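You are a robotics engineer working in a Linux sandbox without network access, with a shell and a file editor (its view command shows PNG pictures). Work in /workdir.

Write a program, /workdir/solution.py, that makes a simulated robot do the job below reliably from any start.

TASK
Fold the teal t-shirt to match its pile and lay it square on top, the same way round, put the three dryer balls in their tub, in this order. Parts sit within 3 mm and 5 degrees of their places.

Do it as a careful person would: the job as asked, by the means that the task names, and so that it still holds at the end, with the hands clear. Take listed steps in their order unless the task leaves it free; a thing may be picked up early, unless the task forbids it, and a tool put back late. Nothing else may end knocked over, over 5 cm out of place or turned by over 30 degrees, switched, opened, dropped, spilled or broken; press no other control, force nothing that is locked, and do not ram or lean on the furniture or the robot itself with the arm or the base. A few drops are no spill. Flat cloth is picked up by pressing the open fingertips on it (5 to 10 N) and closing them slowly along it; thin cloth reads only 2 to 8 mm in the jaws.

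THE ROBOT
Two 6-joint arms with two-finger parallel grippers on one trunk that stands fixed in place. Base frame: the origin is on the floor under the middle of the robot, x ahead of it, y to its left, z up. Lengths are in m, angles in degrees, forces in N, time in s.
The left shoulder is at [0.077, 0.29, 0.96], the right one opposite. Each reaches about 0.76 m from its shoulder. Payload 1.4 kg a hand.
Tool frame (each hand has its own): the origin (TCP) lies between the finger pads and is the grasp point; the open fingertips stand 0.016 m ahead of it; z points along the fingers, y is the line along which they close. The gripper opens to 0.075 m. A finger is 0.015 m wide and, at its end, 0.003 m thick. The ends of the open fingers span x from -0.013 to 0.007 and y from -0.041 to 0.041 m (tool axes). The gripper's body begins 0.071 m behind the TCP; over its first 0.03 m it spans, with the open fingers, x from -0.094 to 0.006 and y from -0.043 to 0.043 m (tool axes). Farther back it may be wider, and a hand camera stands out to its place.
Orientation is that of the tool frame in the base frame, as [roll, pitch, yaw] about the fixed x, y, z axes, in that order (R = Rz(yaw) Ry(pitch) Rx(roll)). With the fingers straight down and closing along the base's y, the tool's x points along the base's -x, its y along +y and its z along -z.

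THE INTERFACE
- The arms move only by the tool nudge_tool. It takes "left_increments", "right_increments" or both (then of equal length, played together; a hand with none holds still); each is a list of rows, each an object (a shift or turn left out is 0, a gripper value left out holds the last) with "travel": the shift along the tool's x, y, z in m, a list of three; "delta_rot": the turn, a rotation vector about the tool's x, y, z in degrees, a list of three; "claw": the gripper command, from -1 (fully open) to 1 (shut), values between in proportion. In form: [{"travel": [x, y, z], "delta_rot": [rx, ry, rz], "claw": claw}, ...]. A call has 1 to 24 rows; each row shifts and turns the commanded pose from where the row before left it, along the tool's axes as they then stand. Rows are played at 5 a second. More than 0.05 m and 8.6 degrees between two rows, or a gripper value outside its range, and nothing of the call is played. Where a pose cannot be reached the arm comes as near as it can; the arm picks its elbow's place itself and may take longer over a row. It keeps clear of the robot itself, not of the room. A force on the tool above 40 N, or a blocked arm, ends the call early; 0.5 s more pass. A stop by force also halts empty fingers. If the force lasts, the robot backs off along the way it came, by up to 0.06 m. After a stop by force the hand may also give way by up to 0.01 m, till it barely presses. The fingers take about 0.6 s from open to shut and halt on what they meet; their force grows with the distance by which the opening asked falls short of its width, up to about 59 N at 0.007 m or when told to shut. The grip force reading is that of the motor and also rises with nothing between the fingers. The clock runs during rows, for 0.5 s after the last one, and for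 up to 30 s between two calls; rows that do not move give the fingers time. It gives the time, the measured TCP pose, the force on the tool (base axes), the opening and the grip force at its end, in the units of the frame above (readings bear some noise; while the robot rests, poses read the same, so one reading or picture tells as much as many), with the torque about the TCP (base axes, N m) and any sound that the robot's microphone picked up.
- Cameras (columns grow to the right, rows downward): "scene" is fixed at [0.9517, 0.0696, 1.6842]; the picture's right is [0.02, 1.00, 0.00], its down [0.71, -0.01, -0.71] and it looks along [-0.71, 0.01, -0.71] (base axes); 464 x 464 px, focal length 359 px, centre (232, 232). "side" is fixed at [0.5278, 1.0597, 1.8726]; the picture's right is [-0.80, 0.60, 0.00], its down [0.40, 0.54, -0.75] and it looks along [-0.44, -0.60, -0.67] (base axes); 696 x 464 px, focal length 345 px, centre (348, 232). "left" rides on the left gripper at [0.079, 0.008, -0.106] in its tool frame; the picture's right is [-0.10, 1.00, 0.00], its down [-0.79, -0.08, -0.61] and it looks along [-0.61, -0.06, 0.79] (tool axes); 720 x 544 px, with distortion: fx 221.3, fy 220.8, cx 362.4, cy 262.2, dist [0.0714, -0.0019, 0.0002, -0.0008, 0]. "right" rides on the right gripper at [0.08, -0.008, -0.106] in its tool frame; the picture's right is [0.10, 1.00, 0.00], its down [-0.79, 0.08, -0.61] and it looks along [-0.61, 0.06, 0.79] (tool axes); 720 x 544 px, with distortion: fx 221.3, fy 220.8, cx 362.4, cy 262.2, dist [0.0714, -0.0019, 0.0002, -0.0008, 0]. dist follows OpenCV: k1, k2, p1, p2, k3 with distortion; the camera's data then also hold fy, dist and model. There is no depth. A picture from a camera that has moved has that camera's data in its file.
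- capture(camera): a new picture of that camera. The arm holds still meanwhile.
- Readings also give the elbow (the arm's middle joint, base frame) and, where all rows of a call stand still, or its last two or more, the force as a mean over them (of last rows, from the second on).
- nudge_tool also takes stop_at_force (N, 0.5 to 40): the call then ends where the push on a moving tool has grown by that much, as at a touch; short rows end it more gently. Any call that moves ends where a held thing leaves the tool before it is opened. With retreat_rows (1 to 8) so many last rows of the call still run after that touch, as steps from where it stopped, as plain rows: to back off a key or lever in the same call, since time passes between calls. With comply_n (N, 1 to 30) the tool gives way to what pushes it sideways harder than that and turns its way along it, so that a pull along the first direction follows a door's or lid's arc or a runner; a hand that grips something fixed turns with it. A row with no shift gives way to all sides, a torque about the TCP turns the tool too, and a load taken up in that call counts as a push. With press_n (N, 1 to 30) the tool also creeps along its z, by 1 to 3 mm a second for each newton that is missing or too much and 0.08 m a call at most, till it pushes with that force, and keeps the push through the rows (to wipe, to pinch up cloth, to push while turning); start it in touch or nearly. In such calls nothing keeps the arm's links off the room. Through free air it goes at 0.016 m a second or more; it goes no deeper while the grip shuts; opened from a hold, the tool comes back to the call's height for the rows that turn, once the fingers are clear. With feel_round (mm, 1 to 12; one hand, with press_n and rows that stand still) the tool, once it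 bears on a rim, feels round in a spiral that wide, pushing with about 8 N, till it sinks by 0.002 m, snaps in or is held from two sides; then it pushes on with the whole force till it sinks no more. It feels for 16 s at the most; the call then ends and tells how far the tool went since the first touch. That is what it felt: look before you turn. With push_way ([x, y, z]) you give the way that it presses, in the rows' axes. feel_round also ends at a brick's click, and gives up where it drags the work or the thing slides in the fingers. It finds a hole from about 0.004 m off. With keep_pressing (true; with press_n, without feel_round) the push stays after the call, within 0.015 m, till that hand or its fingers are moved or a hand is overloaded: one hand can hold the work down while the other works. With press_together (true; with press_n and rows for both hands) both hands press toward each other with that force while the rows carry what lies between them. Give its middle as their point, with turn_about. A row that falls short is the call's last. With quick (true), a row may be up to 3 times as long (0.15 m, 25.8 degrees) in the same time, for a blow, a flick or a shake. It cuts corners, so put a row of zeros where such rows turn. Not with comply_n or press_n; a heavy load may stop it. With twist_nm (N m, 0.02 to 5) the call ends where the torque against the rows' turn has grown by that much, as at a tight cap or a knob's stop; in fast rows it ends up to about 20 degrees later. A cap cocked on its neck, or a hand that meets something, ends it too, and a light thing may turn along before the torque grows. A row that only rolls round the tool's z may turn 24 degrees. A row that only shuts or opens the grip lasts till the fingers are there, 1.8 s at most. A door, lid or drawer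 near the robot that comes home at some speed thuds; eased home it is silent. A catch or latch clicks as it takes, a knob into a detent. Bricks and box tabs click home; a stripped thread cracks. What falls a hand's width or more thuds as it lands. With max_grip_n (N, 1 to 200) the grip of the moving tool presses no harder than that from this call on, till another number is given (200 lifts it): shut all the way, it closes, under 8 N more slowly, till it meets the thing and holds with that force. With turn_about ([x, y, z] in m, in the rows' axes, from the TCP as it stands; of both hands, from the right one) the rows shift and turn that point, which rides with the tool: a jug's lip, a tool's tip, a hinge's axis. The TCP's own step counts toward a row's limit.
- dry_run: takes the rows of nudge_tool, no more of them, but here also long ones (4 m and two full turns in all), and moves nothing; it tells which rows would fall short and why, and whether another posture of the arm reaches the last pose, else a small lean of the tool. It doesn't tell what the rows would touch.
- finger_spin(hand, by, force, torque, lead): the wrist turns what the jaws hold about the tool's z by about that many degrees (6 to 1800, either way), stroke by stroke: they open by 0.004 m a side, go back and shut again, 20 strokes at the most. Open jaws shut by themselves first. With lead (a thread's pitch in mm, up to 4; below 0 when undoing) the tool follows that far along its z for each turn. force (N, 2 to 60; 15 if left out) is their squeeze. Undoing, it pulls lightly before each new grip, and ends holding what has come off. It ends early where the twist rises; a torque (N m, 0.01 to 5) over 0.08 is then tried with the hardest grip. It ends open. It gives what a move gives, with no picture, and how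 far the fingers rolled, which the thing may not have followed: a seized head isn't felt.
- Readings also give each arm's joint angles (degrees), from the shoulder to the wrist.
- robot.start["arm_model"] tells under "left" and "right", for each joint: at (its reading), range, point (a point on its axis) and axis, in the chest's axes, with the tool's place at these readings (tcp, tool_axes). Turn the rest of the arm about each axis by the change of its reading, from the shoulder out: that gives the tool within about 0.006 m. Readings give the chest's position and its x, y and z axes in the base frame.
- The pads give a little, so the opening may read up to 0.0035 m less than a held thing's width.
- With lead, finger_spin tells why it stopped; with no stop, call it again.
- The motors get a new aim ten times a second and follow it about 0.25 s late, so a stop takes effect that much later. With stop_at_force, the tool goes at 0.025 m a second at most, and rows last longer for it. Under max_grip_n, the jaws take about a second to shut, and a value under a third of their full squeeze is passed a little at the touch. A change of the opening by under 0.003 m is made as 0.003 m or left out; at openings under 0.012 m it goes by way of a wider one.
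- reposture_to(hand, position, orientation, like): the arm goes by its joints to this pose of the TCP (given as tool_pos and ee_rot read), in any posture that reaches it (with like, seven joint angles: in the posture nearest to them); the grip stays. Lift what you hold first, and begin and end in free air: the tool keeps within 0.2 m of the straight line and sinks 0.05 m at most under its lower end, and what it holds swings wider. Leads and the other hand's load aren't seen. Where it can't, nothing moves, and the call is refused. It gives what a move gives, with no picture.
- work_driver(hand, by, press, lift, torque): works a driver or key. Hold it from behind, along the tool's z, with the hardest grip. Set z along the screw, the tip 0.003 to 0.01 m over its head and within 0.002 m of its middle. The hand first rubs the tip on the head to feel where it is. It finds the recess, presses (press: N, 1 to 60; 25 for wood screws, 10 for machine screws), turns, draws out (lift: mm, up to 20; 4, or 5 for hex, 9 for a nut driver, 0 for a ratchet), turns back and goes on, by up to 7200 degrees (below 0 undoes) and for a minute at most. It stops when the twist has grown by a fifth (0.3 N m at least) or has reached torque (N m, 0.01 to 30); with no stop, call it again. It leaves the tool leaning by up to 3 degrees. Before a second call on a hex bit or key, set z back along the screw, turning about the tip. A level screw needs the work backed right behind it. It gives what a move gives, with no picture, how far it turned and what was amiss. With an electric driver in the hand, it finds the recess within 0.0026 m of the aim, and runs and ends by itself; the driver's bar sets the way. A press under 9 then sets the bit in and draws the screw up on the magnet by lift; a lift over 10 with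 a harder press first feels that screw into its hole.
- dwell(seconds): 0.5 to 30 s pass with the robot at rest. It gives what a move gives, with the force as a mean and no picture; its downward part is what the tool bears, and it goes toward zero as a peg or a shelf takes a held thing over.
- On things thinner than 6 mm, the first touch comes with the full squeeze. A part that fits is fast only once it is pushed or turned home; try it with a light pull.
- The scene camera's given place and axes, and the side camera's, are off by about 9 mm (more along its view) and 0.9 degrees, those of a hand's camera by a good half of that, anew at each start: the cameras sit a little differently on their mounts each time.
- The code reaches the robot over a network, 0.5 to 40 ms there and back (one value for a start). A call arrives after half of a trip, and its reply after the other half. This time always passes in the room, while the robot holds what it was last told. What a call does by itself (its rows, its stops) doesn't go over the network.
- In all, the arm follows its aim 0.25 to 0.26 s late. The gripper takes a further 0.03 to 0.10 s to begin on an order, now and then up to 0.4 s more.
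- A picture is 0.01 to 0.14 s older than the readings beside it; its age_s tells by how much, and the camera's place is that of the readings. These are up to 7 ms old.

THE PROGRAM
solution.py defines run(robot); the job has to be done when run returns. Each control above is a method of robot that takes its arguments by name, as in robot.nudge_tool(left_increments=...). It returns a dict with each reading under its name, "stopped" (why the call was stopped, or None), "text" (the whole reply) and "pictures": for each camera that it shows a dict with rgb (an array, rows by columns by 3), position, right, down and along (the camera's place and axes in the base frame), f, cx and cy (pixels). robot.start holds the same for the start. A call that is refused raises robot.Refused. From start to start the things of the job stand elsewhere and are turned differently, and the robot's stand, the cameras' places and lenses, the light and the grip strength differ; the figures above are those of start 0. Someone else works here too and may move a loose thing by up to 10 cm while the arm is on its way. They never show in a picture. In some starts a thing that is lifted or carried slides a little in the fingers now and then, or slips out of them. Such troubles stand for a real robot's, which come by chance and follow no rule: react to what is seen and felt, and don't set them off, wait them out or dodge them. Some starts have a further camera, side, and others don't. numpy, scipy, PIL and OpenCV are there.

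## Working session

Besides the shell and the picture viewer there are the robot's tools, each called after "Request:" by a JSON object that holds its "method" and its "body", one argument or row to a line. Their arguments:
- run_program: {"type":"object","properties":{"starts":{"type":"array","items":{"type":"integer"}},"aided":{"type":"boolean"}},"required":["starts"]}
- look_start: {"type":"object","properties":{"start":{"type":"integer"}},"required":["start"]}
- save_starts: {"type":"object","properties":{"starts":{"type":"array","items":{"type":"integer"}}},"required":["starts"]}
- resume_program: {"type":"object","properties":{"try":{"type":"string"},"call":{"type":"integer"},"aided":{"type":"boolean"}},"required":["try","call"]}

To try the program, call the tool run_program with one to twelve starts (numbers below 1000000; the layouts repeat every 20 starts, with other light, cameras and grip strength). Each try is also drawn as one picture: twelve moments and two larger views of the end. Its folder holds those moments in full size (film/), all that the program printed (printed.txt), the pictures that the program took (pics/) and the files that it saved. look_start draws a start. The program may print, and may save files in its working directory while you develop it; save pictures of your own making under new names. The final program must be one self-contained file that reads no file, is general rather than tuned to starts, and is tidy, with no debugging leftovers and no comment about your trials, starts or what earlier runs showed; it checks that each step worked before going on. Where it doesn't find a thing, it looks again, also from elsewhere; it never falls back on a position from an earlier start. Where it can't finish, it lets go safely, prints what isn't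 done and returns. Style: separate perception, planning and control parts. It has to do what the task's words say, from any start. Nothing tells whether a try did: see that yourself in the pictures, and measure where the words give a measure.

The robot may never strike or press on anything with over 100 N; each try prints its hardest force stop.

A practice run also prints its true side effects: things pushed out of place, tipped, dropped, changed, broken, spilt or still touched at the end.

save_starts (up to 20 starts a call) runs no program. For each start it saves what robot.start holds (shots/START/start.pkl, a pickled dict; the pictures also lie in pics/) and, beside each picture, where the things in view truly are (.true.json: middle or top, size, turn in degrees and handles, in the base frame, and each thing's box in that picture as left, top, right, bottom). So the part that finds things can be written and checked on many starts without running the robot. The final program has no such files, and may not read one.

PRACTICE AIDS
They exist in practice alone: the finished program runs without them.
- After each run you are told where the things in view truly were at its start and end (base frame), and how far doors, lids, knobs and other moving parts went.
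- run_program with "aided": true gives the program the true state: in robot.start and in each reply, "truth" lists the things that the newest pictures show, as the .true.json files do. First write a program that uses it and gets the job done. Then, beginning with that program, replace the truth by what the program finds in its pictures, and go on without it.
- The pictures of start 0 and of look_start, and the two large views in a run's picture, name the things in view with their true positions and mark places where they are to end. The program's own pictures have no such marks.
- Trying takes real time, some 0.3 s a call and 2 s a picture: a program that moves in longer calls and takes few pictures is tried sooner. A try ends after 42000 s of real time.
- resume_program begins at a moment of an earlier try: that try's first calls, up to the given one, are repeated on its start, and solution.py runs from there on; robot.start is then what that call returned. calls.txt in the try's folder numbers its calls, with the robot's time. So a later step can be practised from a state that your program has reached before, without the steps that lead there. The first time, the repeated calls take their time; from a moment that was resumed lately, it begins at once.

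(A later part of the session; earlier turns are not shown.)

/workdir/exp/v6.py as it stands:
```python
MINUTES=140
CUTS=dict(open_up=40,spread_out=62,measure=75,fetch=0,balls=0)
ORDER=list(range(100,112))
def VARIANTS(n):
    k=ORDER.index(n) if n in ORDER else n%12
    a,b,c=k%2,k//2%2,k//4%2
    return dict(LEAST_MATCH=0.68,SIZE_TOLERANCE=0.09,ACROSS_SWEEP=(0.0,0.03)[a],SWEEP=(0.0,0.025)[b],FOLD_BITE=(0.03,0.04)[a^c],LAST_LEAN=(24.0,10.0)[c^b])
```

View /workdir/view/a.png

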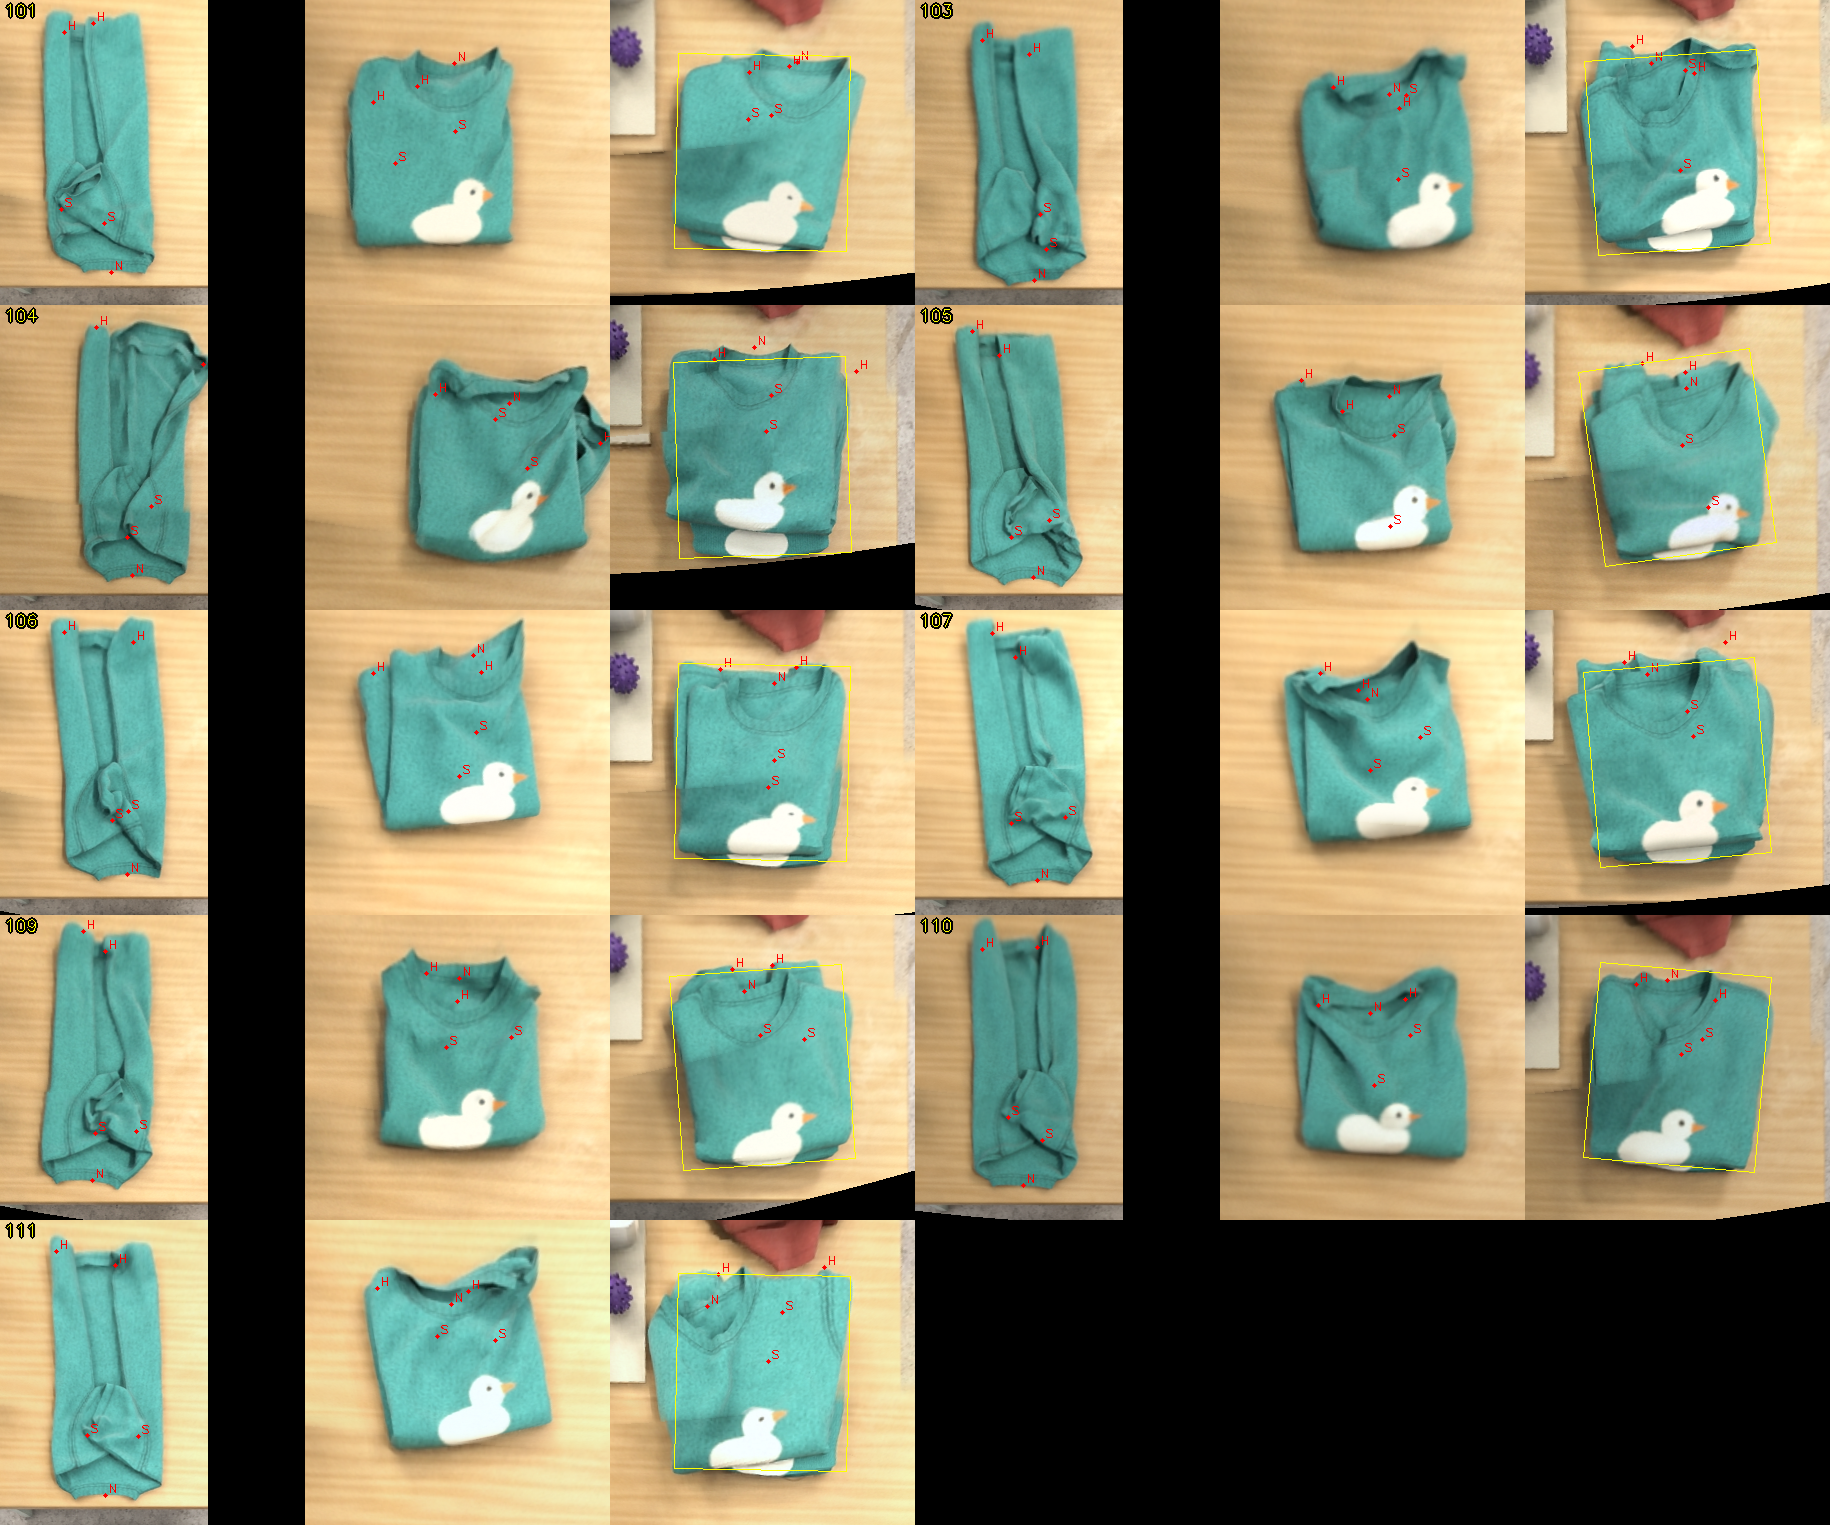

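```bash
cd /workdir && ls && wc -l src/*.py exp/v6.py exp/c2.py && cat src/60_job.py
```

```text
exp
pics
runs
shots
solution.py
src
src_ctx10
src_ctx11
src_ctx12
src_ctx4
src_ctx5
src_ctx7
src_ctx9
start0
tools
view
    60 src/10_geometry.py
   204 src/20_camera.py
   222 src/22_scene.py
   221 src/24_shirt.py
   150 src/30_motion.py
   221 src/32_plans.py
   131 src/40_control.py
   352 src/50_handling.py
   391 src/60_job.py
     7 exp/v6.py
    64 exp/c2.py
  2023 total


# ======================================================================================
# The job: the shirt
# ======================================================================================

MOST_STARTS, MOST_LAYS = 5, 4
HELD_BACK, PEEK_LEAN = 0.06, -18.0  # how far short of its place a sleeve halts for a look at the fold, and the hand's lean there
FOLDED_SHOULDER, FOLDED_HEM = 0.14, 0.13  # from the middle line, within which a side counts as folded in
LEAST_STROKE = 0.1  # a shorter fold springs back
WAIST = 0.008  # by which the shirt is folded narrower at the hem than at the shoulders
EDGE_ROOM = 0.033  # that a pinch needs between the cloth and the table's edge
SWEEP = 0.0
ACROSS_SWEEP = 0.0
DRAG_HEIGHT, DRAG_SLACK = 0.15, 0.084  # to which the shoulders are lifted, and by how much that draws the shirt along
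ROLL_HEIGHT, FOLD_LOOP = 0.065, 0.034  # at which they go over, and the length that the fold across takes up
FOLD_INSET = 0.004  # of the shirt's fold from the pile's near edge
LAST_LEAN, LAST_HEIGHT = 24.0, 0.022
LEAST_FLAT, LEAST_MATCH, SIZE_TOLERANCE = 0.87, 0.78, 0.06
EXTRA_WIDTH, EXTRA_LENGTH = -0.005, 0.018  # of the folded shirt, over the outline of the pile's rounded top


class ShirtJob:
    """Folds the shirt and lays it on the pile. Each step looks first, and gives the step that is to follow."""

    def __init__(self, arms, scout, handler):
        self.arms, self.scout, self.handler = arms, scout, handler
        self.first_grips, self.starts, self.lays = [], 1, 0
        self.lay = self.body = self.sighting = None

    def run(self):
        """Go through the steps, trying again or starting over after trouble; tells whether the shirt got done."""
        step, failures = self.open_up, 0
        while step is not None and self.starts <= MOST_STARTS:
            try:
                step, failures = step(), 0
            except Trouble as trouble:
                print(f"{step.__name__}: {trouble}")
                self.handler.put_down()
                failures += 1
                if failures > 2 or isinstance(trouble, OutOfReach):
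                    step, failures = self.start_over("the step does not come off"), 0
        return step is None

    def start_over(self, reason, grips=()):
        print(f"starting over: {reason}")
        self.first_grips, self.starts, self.lays = list(grips), self.starts + 1, 0
        return self.open_up

    def open_up(self):
        """Get hold of two tips of the shirt that lie far apart, and lay it out doubled between them."""
        scout, handler, table = self.scout, self.handler, self.scout.table
        firsts, self.first_grips = self.first_grips, []
        cloth = scout.sight_shirt()
        if cloth is None:
            return self.fetch
        middle = cloth.places.mean(0)
        grips = firsts + sorted(grips_at_tips(cloth, middle, 10), key=lambda grip: grip.edge[0] > middle[0] + 0.03)
        for pick in range(4):
            try:
                held = handler.pinch({"left": grips}, cloth)["left"]
            except OutOfReach:
                return self.fetch
            by_corner = pick > 0 or any(distance(held, first.edge) < 0.04 for first in firsts)
            handler.trail_out()
            scout.go("right", (table.near + 0.07, table.right + 0.03, table.height + 0.31), 16)
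            cloth = scout.shirt_in([scout.eyes.look("right")])
            if cloth is None:
                raise Trouble("the shirt is not in sight")
            grips = grips_at_tips(cloth, self.arms.tip("left")[:2], 3)
            long_enough = distance(grips[0].edge, self.arms.tip("left")[:2]) > NECK[1] - 0.01 * pick
            if by_corner and long_enough and handler.choose_grip("right", grips[:1]):
                break
            handler.let_go()
        else:
            raise Trouble("no two tips of the shirt could be had")
        handler.pinch({"right": grips[:1]}, cloth)
        self.lay = handler.lay_out(BY_TIPS)
        return self.spread_out

    def fetch(self):
        """Bring the shirt back to the free part of the table from where only the right hand reaches it."""
        scout, handler = self.scout, self.handler
        cloths = scout.find("right", lambda views: find_cloths(views, scout.pile.height, within=scout.table.cells(WORK_AREA)))
        if cloths is None:
            raise Trouble("the shirt is not in sight")
        cloth = max(cloths, key=lambda cloth: (scout.pile.outside(cloth.places) > 0.01).sum())
        grips = grips_at_tips(cloth, scout.pile.middle, 8)
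        handler.pinch({"right": [replace(grip, bite=0.04) for grip in grips]}, cloth)
        handler.carry([[{"right": self.arms.tip("right") + (0, 0, 0.2)}]], 0.24, handler.headings())
        handler.put_down()
        return self.start_over("the shirt was out of the left hand's reach")

    def spread_out(self):
        """Take the laid shirt where it will hang more open, and lay it again: in the end by its hem, front down."""
        cloth = self.scout.look_at_shirt()
        spread = find_spread(cloth, self.lay)
        if spread.lies_open() and wearers_right(cloth) * left_of(spread.outline().way)[1] < 0:
            return self.start_over("the shirt would come to lie front up", grips_to_start_over(cloth, spread))
        for grips, laying in holds_for(cloth, spread) if self.lays < MOST_LAYS else []:
            with suppress(OutOfReach):
                self.handler.pinch(grips, cloth)
                self.lay, self.lays = self.handler.lay_out(laying), self.lays + 1
                return self.measure if laying == BY_HEM else self.spread_out
        return self.start_over("the shirt does not come open", grips_to_start_over(cloth, spread))

    def measure(self):
        """See that the shirt lies flat and front down, and where its middle line runs."""
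        cloth = self.scout.look_at_shirt()
        flat = find_flat(cloth)
        if flat.overlap < LEAST_FLAT or cloth.shows_print:
            return self.spread_out
        self.body, self.sighting = find_body(cloth, flat), cloth
        return self.fold_sides

    def follow_body(self):
        """Look at the partly folded shirt, and move its body along if it has shifted."""
        cloth = self.scout.look_at_shirt()
        shift = find_drift(self.sighting, cloth)[0]
        self.body, self.sighting = replace(self.body, middle=self.body.middle + shift), cloth
        core = cloth.grid.paint(Box(self.body.place(0.12, 0), self.body.way, 0.14, 0.13, 0.0).corners())
        if cloth.mask[core].mean() < 0.95:
            raise Trouble("the shirt no longer lies flat")
        return cloth

    @property
    def width(self):
        return self.scout.pile.width + EXTRA_WIDTH

    def fold_sides(self):
        """Fold both sides in over the back, the right one parallel to the left one and at the pile's width from it."""
        half = self.width / 2
        for _ in range(7):
            cloth, body = self.follow_body(), self.body
            open_sleeve = {side: side_edge(cloth, body, side, 0.25, 0.48).max(initial=0) > FOLDED_SHOULDER for side in (-1, 1)}
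            hems = {side: hem_edge(cloth, body, side) for side in (-1, 1)}
            shoulder = np.clip(self.width - (shoulder_edge(cloth, body, -1) or half), half - 0.015, half + 0.015)
            hem = self.width - WAIST - hems[-1]
            flank = np.quantile(np.r_[side_edge(cloth, body, -1, 0.0, 0.2), hems[-1]], 0.85)
            if open_sleeve[-1]:
                self.fold_sleeve(cloth, -1, half)
            elif flank > FOLDED_HEM:
                self.fold_corner(cloth, -1, flank, half)
            elif open_sleeve[1]:
                self.fold_whole_side(cloth, shoulder, hem)
            elif hems[1] > hem + 0.03:
                self.fold_corner(cloth, 1, hems[1], hem)
            else:
                break
        return self.draw_clear

    def fold_sleeve(self, cloth, side, line):
        """Carry a sleeve over the back, until the fold is seen to lie this far from the middle line."""
        scout, handler, body = self.scout, self.handler, self.body
        held = handler.pinch({"left": [sleeve_grip(cloth, body, side)]}, cloth)["left"]
        start, inward, heading = self.arms.tip("left")[:2], -side * left_of(body.way), {"left": heading_of(-body.way)}
        halt = start + (fold_stroke(side * body.local(held)[1], line) - HELD_BACK) * inward
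        handler.carry([[{"left": place} for place in fold_arc(start, halt, scout.table.height, 0.044)]], 0.16, heading, PEEK_LEAN)
        close = scout.close_up(scout.eyes.look("left"), cloth, halt, 0.26)
        edge = close and find_fold(cloth, close, body, side)
        rest = HELD_BACK if edge is None else np.clip(2 * (edge - line), -0.02, 0.16)
        handler.carry([[{"left": at(halt + share * rest * inward, scout.table.height + height)}
                        for share, height in ((0.8, 0.04), (1.0, 0.024))]], 0.12, heading)
        handler.let_go()

    def fold_whole_side(self, cloth, shoulder, hem):
        """Fold the right side by its sleeve and its hem at once, on lines this far from the middle; else the sleeve alone."""
        handler, body = self.handler, self.body
        try:
            held = handler.pinch({"left": hem_grips(cloth, body, 1), "right": [sleeve_grip(cloth, body, 1)]}, cloth)
        except OutOfReach:
            return self.fold_sleeve(cloth, 1, shoulder)
        routes = {}
        for hand, line, arc in (("left", hem, ARC), ("right", shoulder, HALF_ARC + ARC[2:])):
            start = self.arms.tip(hand)[:2]
            end = start - fold_stroke(body.local(held[hand])[1], line) * left_of(body.way)
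            routes[hand] = fold_arc(start, end, self.scout.table.height, 0.024, arc)
        headings = handler.headings()
        handler.carry([[dict(zip(routes, places)) for places in zip(*routes.values())]], 0.14, headings, right_sways=HALF_ARC_SWAYS)
        handler.let_go(["left"])
        self.scout.go("left", *PARKING["left"])
        handler.carry([[{"right": place} for place in routes["right"][len(ARC):]]], 0.16, headings)
        handler.let_go()

    def fold_corner(self, cloth, side, edge, line):
        """Fold a hem corner, which lies this far from the middle line, in on a line nearer to it."""
        handler, body = self.handler, self.body
        handler.pinch({"left": hem_grips(cloth, body, side)}, cloth)
        start = self.arms.tip("left")[:2]
        end = start - side * max(fold_stroke(edge, line), LEAST_STROKE) * left_of(body.way) - 0.015 * body.way
        handler.carry([[{"left": place} for place in fold_arc(start, end, self.scout.table.height, 0.02)]], 0.16, handler.headings())
        handler.let_go()

    def draw_clear(self):
        """Draw the narrow shirt away from the table's edge, until there is room for a finger in front of the shoulders."""
        for _ in range(2):
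            cloth = self.follow_body()
            strip = find_strip(cloth, self.body)
            if abs(strip.width - self.width) > 0.05 or cloth.match(strip) < 0.75:
                return self.start_over("the sides did not fold straight")
            nearest = min(grip.edge[0] for grip, in end_grips(cloth, strip, SHOULDER_BITE).values())
            short = self.scout.table.near + EDGE_ROOM - nearest
            if short < 0.008:
                break
            self.handler.draw(strip.place(0.12 - strip.length / 2, 0), -strip.way, short + 0.015)
        return self.fold_across

    def fold_across(self):
        """Draw the shirt nearer by its shoulders, then roll them over onto the hem, low enough for the sleeves to stay in."""
        scout, handler, table = self.scout, self.handler, self.scout.table
        cloth = self.follow_body()
        strip = find_strip(cloth, self.body)
        held, middle, span = handler.take_end(cloth, strip, SHOULDER_BITE)
        top = scout.pile.length + EXTRA_LENGTH - strip.length / 2 + strip.local(held)[0]

        def station(ahead, height):
            return pair_places(middle - ahead * strip.way, span, -strip.way, table.height + height)

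        def route(back, short):
            end = back - DRAG_SLACK + 2 * top + FOLD_LOOP - short
            return [station(back, DRAG_HEIGHT), station(back + 0.045, 0.02 + ROLL_HEIGHT), station(back + 0.13, ROLL_HEIGHT),
                    station(end - 0.09, ROLL_HEIGHT), station(end - 0.02, 0.052), station(end, 0.03)]

        back = table.near - 0.035 - middle[0]
        handler.carry((route(back + less, short) for less, short in ((0, 0), (0.012, 0), (0, 0.015), (0.012, 0.025), (0.025, 0.04))),
                      0.16, handler.headings(), END_LEAN)
        handler.let_go(HANDS, -ACROSS_SWEEP * strip.way if ACROSS_SWEEP else None)
        return self.stack

    def stack(self):
        """Hang the folded shirt from its fold, carry it over the balls, and lay it on the pile from the collar end on."""
        scout, handler, arms = self.scout, self.handler, self.arms
        pile = scout.look_at_pile()
        cloth = scout.look_at_shirt(0.012)
        packet = box_around(cloth.places, AHEAD, cloth.height)
        if max(abs(packet.length - pile.length), abs(packet.width - pile.width)) > SIZE_TOLERANCE or cloth.match(packet) < LEAST_MATCH:
            return self.start_over("the folded shirt does not match the pile")
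        held, middle, span = handler.take_end(cloth, packet, FOLD_BITE)
        length, (along, across) = pile.length + EXTRA_LENGTH, packet.local(held)
        depth, end = max(length, packet.length + 0.015) - 0.03, pile.place(along + (packet.length - length) / 2 + FOLD_INSET, across)
        handler.carry([[pair_places(middle + ahead * depth * packet.way, span, packet.way, height) for ahead, height in
                        ((0.5, scout.table.height + 0.8 * depth), (0.3, pile.height + depth + 0.07))]],
                      0.2, handler.headings(), END_LEAN)
        headings = {hand: heading + heading_of(pile.way) - heading_of(packet.way) for hand, heading in handler.headings().items()}

        def station(ahead, height):
            return pair_places(end + ahead * pile.way, span, pile.way, pile.height + height)

        handler.carry(([station(0.04, depth + 0.08), station(far, depth + 0.03), station(far, depth - 0.02),
                        station(0.35 * far, 0.5 * depth), station(0.02, 0.05)]
                       for far in np.arange(depth + 0.01, depth - 0.08, -0.01)), (0.24, 0.15, 0.12, 0.12, 0.12), headings, END_LEAN)
        lags = {hand: at((arms.lag("left") + arms.lag("right")) / 2, arms.lag(hand)[2]) for hand in HANDS}
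        handler.carry(([{hand: place - share * lags[hand] for hand, place in station(0, LAST_HEIGHT).items()}] for share in (1, 0)),
                      0.1, headings, LAST_LEAN)
        handler.let_go(HANDS, -SWEEP * pile.way if SWEEP else None)
        return self.check_stack

    def check_stack(self):
        scout, pile = self.scout, self.scout.pile
        cloths = scout.find("right", lambda views: find_cloths(views, pile.height + 0.01))
        tops = [cloth for cloth in cloths or [] if pile.outside(cloth.places.mean(0)) < 0]
        if not tops or pile.outside(tops[0].rim).max() > 0.06:
            return self.start_over("the shirt does not lie square on the pile")
        return None


# ======================================================================================
# The job: the balls
# ======================================================================================

BALL_COUNT, BALL_SQUEEZE = 3, 15.0
RELEASE_HEIGHT = 0.018  # of a ball's middle over the tub's rim, so that the fingers open above the rim


class BallJob:
    """Puts the balls in their tub."""

    def __init__(self, arms, scout):
        self.arms, self.scout = arms, scout

    def run(self):
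        """Move ball after ball, looking in between; gives the number of balls that are not seen in the tub."""
        missing = BALL_COUNT
        for _ in range(10):
            try:
                loose, inside = self.look()
                missing = max(BALL_COUNT - len(inside), len(loose))
                if not loose:
                    break
                self.move_ball(loose, inside)
            except Trouble as trouble:
                print(f"balls: {trouble}")
                self.set_down()
        return missing

    def look(self):
        """The balls outside the tub, the nearest first, and those in it."""
        scout, table = self.scout, self.scout.table
        scout.make_way("right")
        scout.go("right", at((scout.tub.middle if scout.tub else table.board) - (0.18, 0.02), table.height + 0.26), 20)
        close = [scout.eyes.look("right")]
        scout.tub = find_tub(close, table) or scout.find("right", lambda views: find_tub(views, table))
        if scout.tub is None:
            raise Trouble("the tub is not in sight")
        inside = [ball for ball in find_balls(close, table.height + BALL_HEIGHT) if scout.tub.outside(ball) < 0]
        loose = []

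        def all_found(views):
            loose[:] = [ball for ball in find_balls(views, table.height + BALL_HEIGHT) if scout.tub.outside(ball) > 0.005
                        and ball[0] > table.near]
            return len(loose) + len(inside) >= BALL_COUNT

        if not scout.find("right", all_found) and not loose:
            scout.find("left", all_found)
        return sorted(loose, key=lambda ball: ball[0]), inside

    def reach(self, hand, place, obstacles, **options):
        """An attitude in which a hand can come down on a place; None if there is none."""
        floor = self.scout.table.height + BALL_HEIGHT - BALL_RADIUS
        for turn in rank_attitudes(hand, place - (0, 0, 0.012), floor, obstacles, **options):
            if self.arms.can_go({hand: [(place + (0, 0, height), turn) for height in (0.12, 0.0)]}):
                return turn
        return None

    def move_ball(self, loose, inside):
        arms, scout, ball = self.arms, self.scout, loose[0]
        obstacles = ball_spheres(loose[1:] + inside) + rim_spheres(scout.tub)
        hand = "right" if ball[1] < 0.08 else "left"
        scout.make_way(hand)
        nearest = min((sphere[:2] for sphere in obstacles), key=lambda place: distance(place, ball[:2]))
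        turn = self.reach(hand, ball, obstacles, jaws=heading_of(nearest - ball[:2]) + 90 if distance(nearest, ball[:2]) < 0.07 else None)
        if turn is None:
            raise Trouble("a ball is out of reach")
        arms.move({hand: [(ball + (0, 0, 0.14), turn), ball + (0, 0, HOVER)]}, (0.5, 0.24), FULL_OPENING)
        seen = find_balls([scout.eyes.look(hand)], ball[2], Grid(ball[:2] - 0.07, ball[:2] + 0.07))
        near = [other for other in seen if distance(other, ball) < 0.025]
        if not near:
            raise Trouble("a ball is no longer where it was seen")
        ball = near[0] - arms.lag(hand)
        arms.move({hand: [ball + (0, 0, 0.045), ball]}, 0.1)
        arms.grip([hand], 0.0, max_grip_n=BALL_SQUEEZE)
        self.check_hold(hand)
        arms.move({hand: [ball + (0, 0, 0.1)]}, 0.2)
        for spot in free_spots(scout.tub, inside):
            spot = at(spot, scout.tub.height + RELEASE_HEIGHT)
            turn = self.reach(hand, spot, obstacles, like=arms.wish[hand], tilt=40)
            if turn is not None:
                break
        else:
            raise Trouble("the tub is out of reach")
        arms.move({hand: [(spot + (0, 0, 0.05), turn)]}, 0.2, rest=1)
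        self.check_hold(hand)
        arms.move({hand: [spot - arms.lag(hand)]}, 0.08)
        arms.grip([hand], 2 * BALL_RADIUS + 0.012)
        arms.rise([hand], 0.1)

    def holds(self, hand):
        return 1.4 * BALL_RADIUS < self.arms.opening(hand) < 2.3 * BALL_RADIUS

    def check_hold(self, hand):
        if not self.holds(hand):
            raise Trouble("the ball is not between the fingers")

    def set_down(self):
        """Put a ball that is still in a hand down on the bare table."""
        arms, table = self.arms, self.scout.table
        for hand in filter(self.holds, HANDS):
            spot = np.array([table.near + 0.12, table.board[1] + 0.08, table.height + BALL_RADIUS + 0.003])
            with suppress(Trouble):
                arms.rise([hand], 0.08)
                arms.move({hand: [(spot + (0, 0, 0.12), attitude(bearing(hand, spot), 6)), spot]}, (0.2, 0.1))
                arms.grip([hand], FULL_OPENING)


def run(robot):
    arms = Arms(robot)
    scout = Scout(robot, arms)
    handler = Handler(arms, scout)
    undone = ["the shirt is not folded and on its pile", "the balls are not in their tub"]
    try:
        scout.survey()
        if ShirtJob(arms, scout, handler).run():
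            missing = BallJob(arms, scout).run()
            undone = [f"{missing} of the balls are not seen in the tub"] if missing else []
    except Trouble as trouble:
        print(trouble)
    handler.let_go()
    with suppress(Trouble):
        scout.make_way("right")
        scout.make_way("left")
    print("Not done: " + "; ".join(undone) if undone else "Done: the shirt lies on its pile and the balls are in their tub.")
```

```bash
cd /workdir && cat src/50_handling.py
```

```text
# ======================================================================================
# Control: looking about
# ======================================================================================

# Poses (place, lean) from which a hand's camera shows its side of the table: the usual two, then two more.
LOOKOUTS = {"left": [((0.42, 0.22, 1.07), 22), ((0.25, 0.22, 1.05), 13), ((0.3, 0.02, 1.08), 20), ((0.3, 0.45, 1.08), 20)],
            "right": [((0.42, -0.25, 1.07), 22), ((0.26, -0.36, 1.07), 19), ((0.3, -0.5, 1.08), 20), ((0.3, -0.15, 1.08), 20)]}
PARKING = {"left": ((0.3, 0.48, 1.05), 15), "right": LOOKOUTS["right"][1]}
FINGER_LENGTH = 0.016


class Scout:
    """Looks about, and keeps what is known of the table and of the things that stand on it."""

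    def __init__(self, robot, arms):
        self.arms, self.eyes = arms, Eyes(robot, arms)
        self.start_views = {hand: View(robot.start["pictures"][hand], arms.place(hand), arms.turn(hand), arms.opening(hand))
                            for hand in HANDS}
        self.table = self.pile = self.tub = None
        self.shirt = None  # the latest sighting, as long as no hand has gone for the shirt
        self.balls = []

    def go(self, hand, place, lean):
        """Take an empty hand up and to a pose high over the table."""
        arms = self.arms
        if self.table and arms.tip(hand)[2] < self.table.height + 0.1:
            arms.rise([hand], 0.11)
        if distance(arms.aim[hand][0], place) > 0.005:
            arms.swing_to(hand, place, attitude(0, lean), FULL_OPENING)

    def make_way(self, hand):
        """Park the other hand; this one first, if it is the farther over on the wrong side."""
        other = OTHER[hand]
        if self.arms.place(hand)[1] * SIDE[hand] > max(self.arms.place(other)[1] * SIDE[other], 0.1):
            self.go(hand, *PARKING[hand])
        self.go(other, *PARKING[other])

    def find(self, hand, finder):
        """What finder makes of a hand's views from its usual lookouts or, failing that, from more of them; else None."""
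        self.make_way(hand)
        views, found = [], None
        for lookout in LOOKOUTS[hand]:
            self.go(hand, *lookout)
            views.append(self.eyes.look(hand))
            found = finder(views) if len(views) > 1 else None
            if found:
                break
        return found or None

    def calibrate(self):
        views = {hand: [self.start_views[hand]] for hand in HANDS}
        for index in (0, 1):
            self.arms.move({hand: [(LOOKOUTS[hand][index][0], attitude(0, LOOKOUTS[hand][index][1]))] for hand in HANDS},
                           0.7, FULL_OPENING)
            for hand in HANDS:
                views[hand].append(self.eyes.shoot(hand))
        for hand in HANDS:
            self.eyes.calibrate(hand, views[hand])
        return views["left"][1:], views["right"][1:]

    def survey(self):
        """Put the cameras right, and find the table, the pile, the balls and the tub."""
        left, right = self.calibrate()
        height = find_table_height(left + right)
        table = find_table(left + right, height) or self.find("right", lambda views: find_table(left + views, height))
        pile = find_pile(right, height + 0.03) or self.find("right", lambda views: find_pile(views, height + 0.03))
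        if table is None or pile is None:
            raise Trouble("the table with the balls, or the pile, is not in sight")
        rgb, seen = from_above(left, WORK_AREA, height)
        bare = places_of(WORK_AREA, morph(WORK_AREA, is_wood(rgb) & seen, cv2.MORPH_ERODE, 0.07))
        spot = bare[np.linalg.norm(bare - (table.near + 0.18, table.left - 0.15), axis=1).argmin()]
        heights = self.feel_heights({"left": at(spot, height), "right": at(pile.middle, pile.height)})
        self.table = find_table(left + right + list(self.start_views.values()), heights["left"]) or table
        self.pile = find_pile(right, heights["right"]) or pile
        self.balls, self.tub = find_balls(right, self.table.height + BALL_HEIGHT), find_tub(right, self.table)

    def feel_heights(self, places):
        """Lower the fingers onto surfaces that are about at these places; gives the surfaces' heights."""
        arms, heights = self.arms, {}
        arms.move({hand: [(place + (0, 0, 0.12), attitude(bearing(hand, place), 8)), place + (0, 0, 0.04)]
                   for hand, place in places.items()}, (0.5, 0.15), opening=0.02, rest=1)
        sag = {hand: arms.lag(hand)[2] for hand in places}
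        for _ in range(12):
            arms.move({hand: [arms.aim[hand][0] - (0, 0, 0.007)] for hand in places if hand not in heights}, 0.035)
            heights.update({hand: arms.place(hand)[2] - FINGER_LENGTH for hand in places
                            if hand not in heights and arms.lag(hand)[2] - sag[hand] > 0.007})
            if len(heights) == len(places):
                break
        arms.rise(places, 0.12)
        if len(heights) < len(places):
            raise Trouble("there is no surface where one was seen")
        return heights

    def shirt_in(self, views, thickness=0.004):
        """The largest teal thing on the table to the left of the pile; None if there is none."""
        beside_pile = WORK_AREA.points(0)[..., 1] > self.pile.corners(0.03)[:, 1].max()
        cloths = find_cloths(views, self.table.height + thickness, within=self.table.cells(WORK_AREA) & beside_pile)
        return cloths[0] if cloths else None

    def sight_shirt(self, thickness=0.004):
        self.shirt = self.shirt or self.find("left", lambda views: self.shirt_in(views, thickness))
        return self.shirt

    def look_at_shirt(self, thickness=0.004):
        if self.sight_shirt(thickness) is None:
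            raise Trouble("the shirt is not in sight")
        return self.shirt

    def look_at_pile(self):
        pile = self.find("right", lambda views: find_pile(views, self.pile.height))
        if pile is None:
            raise Trouble("the pile is not in sight")
        self.pile = pile
        return pile

    def close_up(self, view, cloth, place, reach):
        """The part of a sighting of the shirt that lies around a place, as a closer view shows it; None if it does not."""
        grid = Grid(place - reach, place + reach)
        within = cloth.grid.value(cloth.seen, grid.points(0))
        return next(iter(find_cloths([view], cloth.height, grid, 0.0005, within)), None)

    def shift_at(self, view, cloth, grip):
        """How far from its place in a sighting a grip shows in a closer view."""
        close = self.close_up(view, cloth, grip.edge, 0.12)
        if close is not None:
            around = np.linalg.norm(close.grid.points(0)[..., :2] - grip.edge, axis=-1) < 0.065
            shift, misfit = find_shift(cloth, close, around, 0.024)
            if misfit < 0.22:
                return grip.inward * (shift @ grip.inward) if grip.straight else shift
        raise Trouble("the shirt is no longer where it was seen")

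    def floor_at(self, place):
        return self.pile.height if self.pile.outside(place) < 0.03 else self.table.height

    def obstacles(self):
        return ball_spheres(self.balls) + (rim_spheres(self.tub) if self.tub else [])


# ======================================================================================
# Control: handling cloth
# ======================================================================================

HOVER, PRESS_FORCE = 0.07, 8.0
LEAST_HOLD = 0.0008
TENSION = 0.005  # by which the hands are told farther apart than the taut cloth lets them go
HANGING_SIDE = 0.325  # left of the board, where both hands reach high
LAY_OVERHANG = 0.025  # by which the edge of a laid shirt comes to lie beyond the fingertips


class Handler:
    """The ways in which the hands take, carry and lay cloth."""

    def __init__(self, arms, scout):
        self.arms, self.scout = arms, scout
        self.holding, self.pressing = set(), False

    def holds(self, hand):
        return self.arms.opening(hand) > LEAST_HOLD

    def headings(self):
        return {hand: self.arms.heading(hand) for hand in self.holding}

    def span(self):
        return distance(self.arms.tip("left")[:2], self.arms.tip("right")[:2])

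    def over(self, grip, turn, height):
        """The TCP's place when the fingertips stand this high over a grip."""
        middle = grip.middle(self.scout.table, turn)
        return at(middle, self.scout.floor_at(middle) + height) - fingertip_offset(turn.as_matrix())

    def choose_grip(self, hand, grips, others=()):
        """The first of these grips that a hand can get at from where it is, and its attitude there; else None."""
        obstacles = self.scout.obstacles() + list(others)
        if OTHER[hand] in self.holding:
            obstacles += hand_body(*self.arms.aim[OTHER[hand]])
        for grip in grips:
            middle = grip.middle(self.scout.table)
            floor = self.scout.floor_at(middle)
            for turn in rank_attitudes(hand, at(middle, floor), floor, obstacles, heading_of(grip.inward), grip.like,
                                       most_lean=PINCH_LEAN):
                if self.arms.can_go({hand: [(self.over(grip, turn, height), turn) for height in (0.15, HOVER, -0.03)]}):
                    return grip, turn
        return None

    def approach(self, choices):
        """Bring each hand over the first of its grips that it can get at; gives these grips and the attitudes."""
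        chosen, bodies, self.scout.shirt = {}, [], None
        for hand, grips in choices.items():
            if OTHER[hand] not in self.holding | set(chosen):
                self.scout.make_way(hand)
            chosen[hand] = self.choose_grip(hand, grips, bodies)
            if chosen[hand] is None:
                raise OutOfReach(f"the {hand} hand cannot get at the shirt")
            grip, turn = chosen[hand]
            self.arms.move({hand: [(self.over(grip, turn, height), turn) for height in (0.15, HOVER)]}, (0.6, 0.3), grip.opening)
            bodies = hand_body(self.over(grip, turn, 0), turn)
        return chosen

    def press(self, poses):
        """Bring the open fingertips down to poses on a surface, and press them on it."""
        arms = self.arms
        resting = {hand: arms.push(hand) for hand in poses}
        depths = {hand: max(PRESS_FORCE * give_at(hand, place) - 0.004, 0.003) for hand, (place, _) in poses.items()}
        arms.move({hand: [(place + (0, 0, 0.018), turn), place - (0, 0, 0.003), place - (0, 0, depths[hand]) - creep_at(hand, place)]
                   for hand, (place, turn) in poses.items()}, (0.14, 0.036, 0.075))
        for _ in range(2):
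            missing = {hand: PRESS_FORCE - arms.push(hand) + resting[hand] for hand in poses}
            paths = {hand: [arms.aim[hand][0] - (0, 0, min(missing[hand] * give_at(hand, place), 0.014))]
                     for hand, (place, _) in poses.items() if missing[hand] > 2}
            if paths:
                arms.move(paths, 0.075)

    def pinch(self, choices, cloth):
        """Take the cloth with each hand at one of its grips; gives the places of this sighting that the hands then hold."""
        arms, chosen = self.arms, self.approach(choices)
        held, empty = {}, list(chosen)
        for deeper in (0.0, 0.008, 0.016):
            shifts, poses = {}, {}
            for hand in empty:
                view, (grip, turn) = self.scout.eyes.look(hand), chosen[hand]
                shifts[hand], turn = self.scout.shift_at(view, cloth, grip), levelled(turn, view.turn)
                chosen[hand] = grip, turn
                poses[hand] = self.over(replace(grip, edge=grip.edge + shifts[hand], bite=grip.bite + deeper), turn, 0), turn
            self.press(poses)
            self.holding, self.pressing = self.holding | set(empty), True
            arms.grip(empty, 0.0)
            held.update({hand: arms.tip(hand)[:2] - shifts[hand] for hand in empty})
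            empty = [hand for hand in empty if not self.holds(hand)]
            if not empty:
                return held
            self.holding -= set(empty)
            arms.rise(empty, 0.06)
            arms.move({hand: [self.over(*chosen[hand], HOVER)] for hand in empty}, 0.2, chosen[empty[0]][0].opening)
        raise Trouble(f"the {empty[0]} hand gets no cloth between its fingers")

    def draw(self, place, way, length):
        """Press the left hand's open fingertips on the cloth at a place, and draw the cloth along the table."""
        arms = self.arms
        grip, turn = self.approach({"left": [Grip(place, left_of(way), bite=PINCH_OPENING / 2)]})["left"]
        self.press({"left": (self.over(grip, turn, 0), turn)})
        arms.move({"left": [arms.aim["left"][0] + at(length * way, 0)]}, 0.05)
        arms.move({"left": [arms.place("left") + (0, 0, height) for height in (0.02, 0.12)]}, (0.15, 0.4))

    def carry(self, routes, speeds, headings, lean=0.0, right_sways=0.0):
        """Take the holding hands along the first route that they can go: stations, each a place for every hand's fingertips."""
        scout, arms = self.scout, self.arms
        for stations in routes:
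            try:
                paths = {hand: [carry_pose(hand, station[hand], headings[hand], lean, sway * (hand == "right"),
                                           scout.floor_at(station[hand]), scout.obstacles())
                                for station, sway in zip(stations, np.broadcast_to(right_sways, len(stations)))]
                         for hand in stations[0]}
            except Trouble:
                continue
            paces = list(np.broadcast_to(speeds, len(stations)))
            if self.pressing:
                paths = {hand: [arms.place(hand) + (0, 0, 0.005)] + path for hand, path in paths.items()}
                paces.insert(0, 0.2)
            if arms.can_go(paths):
                self.pressing = False
                arms.move(paths, paces)
                if not all(self.holds(hand) for hand in self.holding):
                    raise Trouble("the shirt has slipped out of a hand")
                return stations
        raise Trouble("the hands cannot carry the shirt that way")

    def let_go(self, hands=HANDS, sweep=None):
        """Open the holding hands and lift them clear, after a sweep that strokes the pinched edge flat if one is given."""
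        arms, hands = self.arms, [hand for hand in hands if hand in self.holding]
        self.holding, self.pressing = self.holding - set(hands), False
        if hands:
            with suppress(Trouble):
                arms.grip(hands, 0.03)
                if sweep is not None:
                    arms.move({hand: [arms.aim[hand][0] + at(sweep, 0)] for hand in hands}, 0.08)
                elif min(arms.turn(hand).apply([0, 0, -1])[2] for hand in hands) < np.cos(np.radians(20)):
                    arms.move({hand: [arms.aim[hand][0] + arms.turn(hand).apply([0, 0, -0.04])] for hand in hands}, 0.2)
            arms.rise(hands, 0.13)

    def put_down(self):
        """Lower whatever the hands still hold onto the free part of the table, and let go."""
        arms, table, self.scout.shirt = self.arms, self.scout.table, None
        with suppress(Trouble):
            for hand in [hand for hand in self.holding if not self.holds(hand)]:
                self.holding.remove(hand)
                self.scout.go(hand, *PARKING[hand])
            tips = {hand: arms.tip(hand) for hand in self.holding}
            middle = np.mean(list(tips.values()) or [at(table.board, 0)], axis=0)
            if middle[2] > table.height + 0.12:
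                spot = np.array([table.near + 0.17, table.right + (0.28 if "left" in tips else 0.19)])
                highs = table.height + np.array([0.55, 0.45, 0.35]) if middle[1] < table.right + 0.12 else [middle[2]]
                self.carry(([{hand: place + tip - middle for hand, tip in tips.items()}
                             for place in (at(middle, high), at(spot, high), at(spot, table.height + 0.09))] for high in highs),
                           0.3, self.headings())
        self.let_go()

    def trail_out(self):
        """Hang the shirt from the left hand and draw it out along the table, which leaves its lowest tip at the far end."""
        table, start = self.scout.table, self.arms.tip("left")
        first, last = np.array([table.near + 0.12, table.right + 0.02]), np.array([table.near + 0.19, table.left - 0.06])
        path = [at((start[:2] + first) / 2, table.height + 0.45), at(first, table.height + 0.6),
                at(last - (0, 0.04), table.height + 0.06), at(last, table.height + 0.02)]
        self.carry([[{"left": place} for place in path]], (0.45, 0.45, 0.3, 0.15), self.headings())

    def draw_taut(self, middle, way, span, widest, step, headings, lean=0.0):
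        """Draw the hands apart, about a middle and square to a way, until the cloth between them is taut; gives their span."""
        while span < widest:
            span += step
            self.carry([[pair_places(middle[:2], span, way, middle[2])]], 0.1, headings, lean)
            if span - self.span() > 0.014:
                return self.span()
        return span

    def take_end(self, cloth, box, bite):
        """Lift the near end of a narrow shirt a little, taut between the hands.

        Gives the place in this sighting that is midway between them, the place where they took it, and their span."""
        grips, way = end_grips(cloth, box, bite), box.way * np.sign(box.way[0])
        edges = np.array([grip.edge for grip, in grips.values()])
        held = np.mean(list(self.pinch(grips, cloth).values()), axis=0)
        crept = (held - edges.mean(0)) @ left_of(way) * left_of(way)
        middle, span = (self.arms.tip("left") + self.arms.tip("right"))[:2] / 2 - crept, np.ptp(edges @ left_of(way))
        span = self.draw_taut(at(middle, self.scout.table.height + 0.045), way, span - 0.004, span + 0.03, 0.012, self.headings(), END_LEAN)
        return held - crept, middle, span + TENSION

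    def hang(self, laying):
        """Lift the shirt clear with both hands and draw it taut; gives the hands' span and their headings."""
        table, arms, span = self.scout.table, self.arms, self.span()
        swing = 90 - heading_of(arms.tip("left") - arms.tip("right"))
        headings = {hand: heading + swing for hand, heading in self.headings().items()}
        middle = np.array([table.near + 0.14, table.right + max(laying.side, HANGING_SIDE), table.height + laying.depth + 0.06])
        self.carry([[{hand: arms.tip(hand) + (0, 0, 0.09) for hand in HANDS}]], 0.2, self.headings())
        self.carry([[pair_places(middle[:2], span, AHEAD, middle[2])]], 0.4, headings)
        return self.draw_taut(middle, AHEAD, span, laying.widest, 0.02, headings), headings

    def lay_out(self, laying):
        """Hang the shirt from both hands, then lay it on the table by drawing it away from the robot."""
        (span, headings), table, depth = self.hang(laying), self.scout.table, laying.depth

        def station(ahead, side, height):
            return pair_places(np.array([table.near + ahead, table.right + side]), span, AHEAD, table.height + height)

        starts = (-0.035, -0.025, -0.015, 0.0, 0.03)
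        first = self.carry(([station(start, max(laying.side, HANGING_SIDE), depth + 0.04)] for start in starts), 0.15, headings)[0]
        start = first["left"][0] - table.near
        last = self.carry(([station(start + laying.slide, side, depth - 0.04), station(end - 0.04, side, 0.07), station(end, side, 0.02)]
                           for side in laying.side + np.array([0, 0.012, 0.025, 0.05]) for end in laying.end - np.array([0, 0.015, 0.03])),
                          (0.2, 0.24, 0.12), headings)[-1]
        self.let_go()
        return Lay((last["left"] + last["right"])[:2] / 2 + LAY_OVERHANG * AHEAD, span, -AHEAD, laying.held)
```

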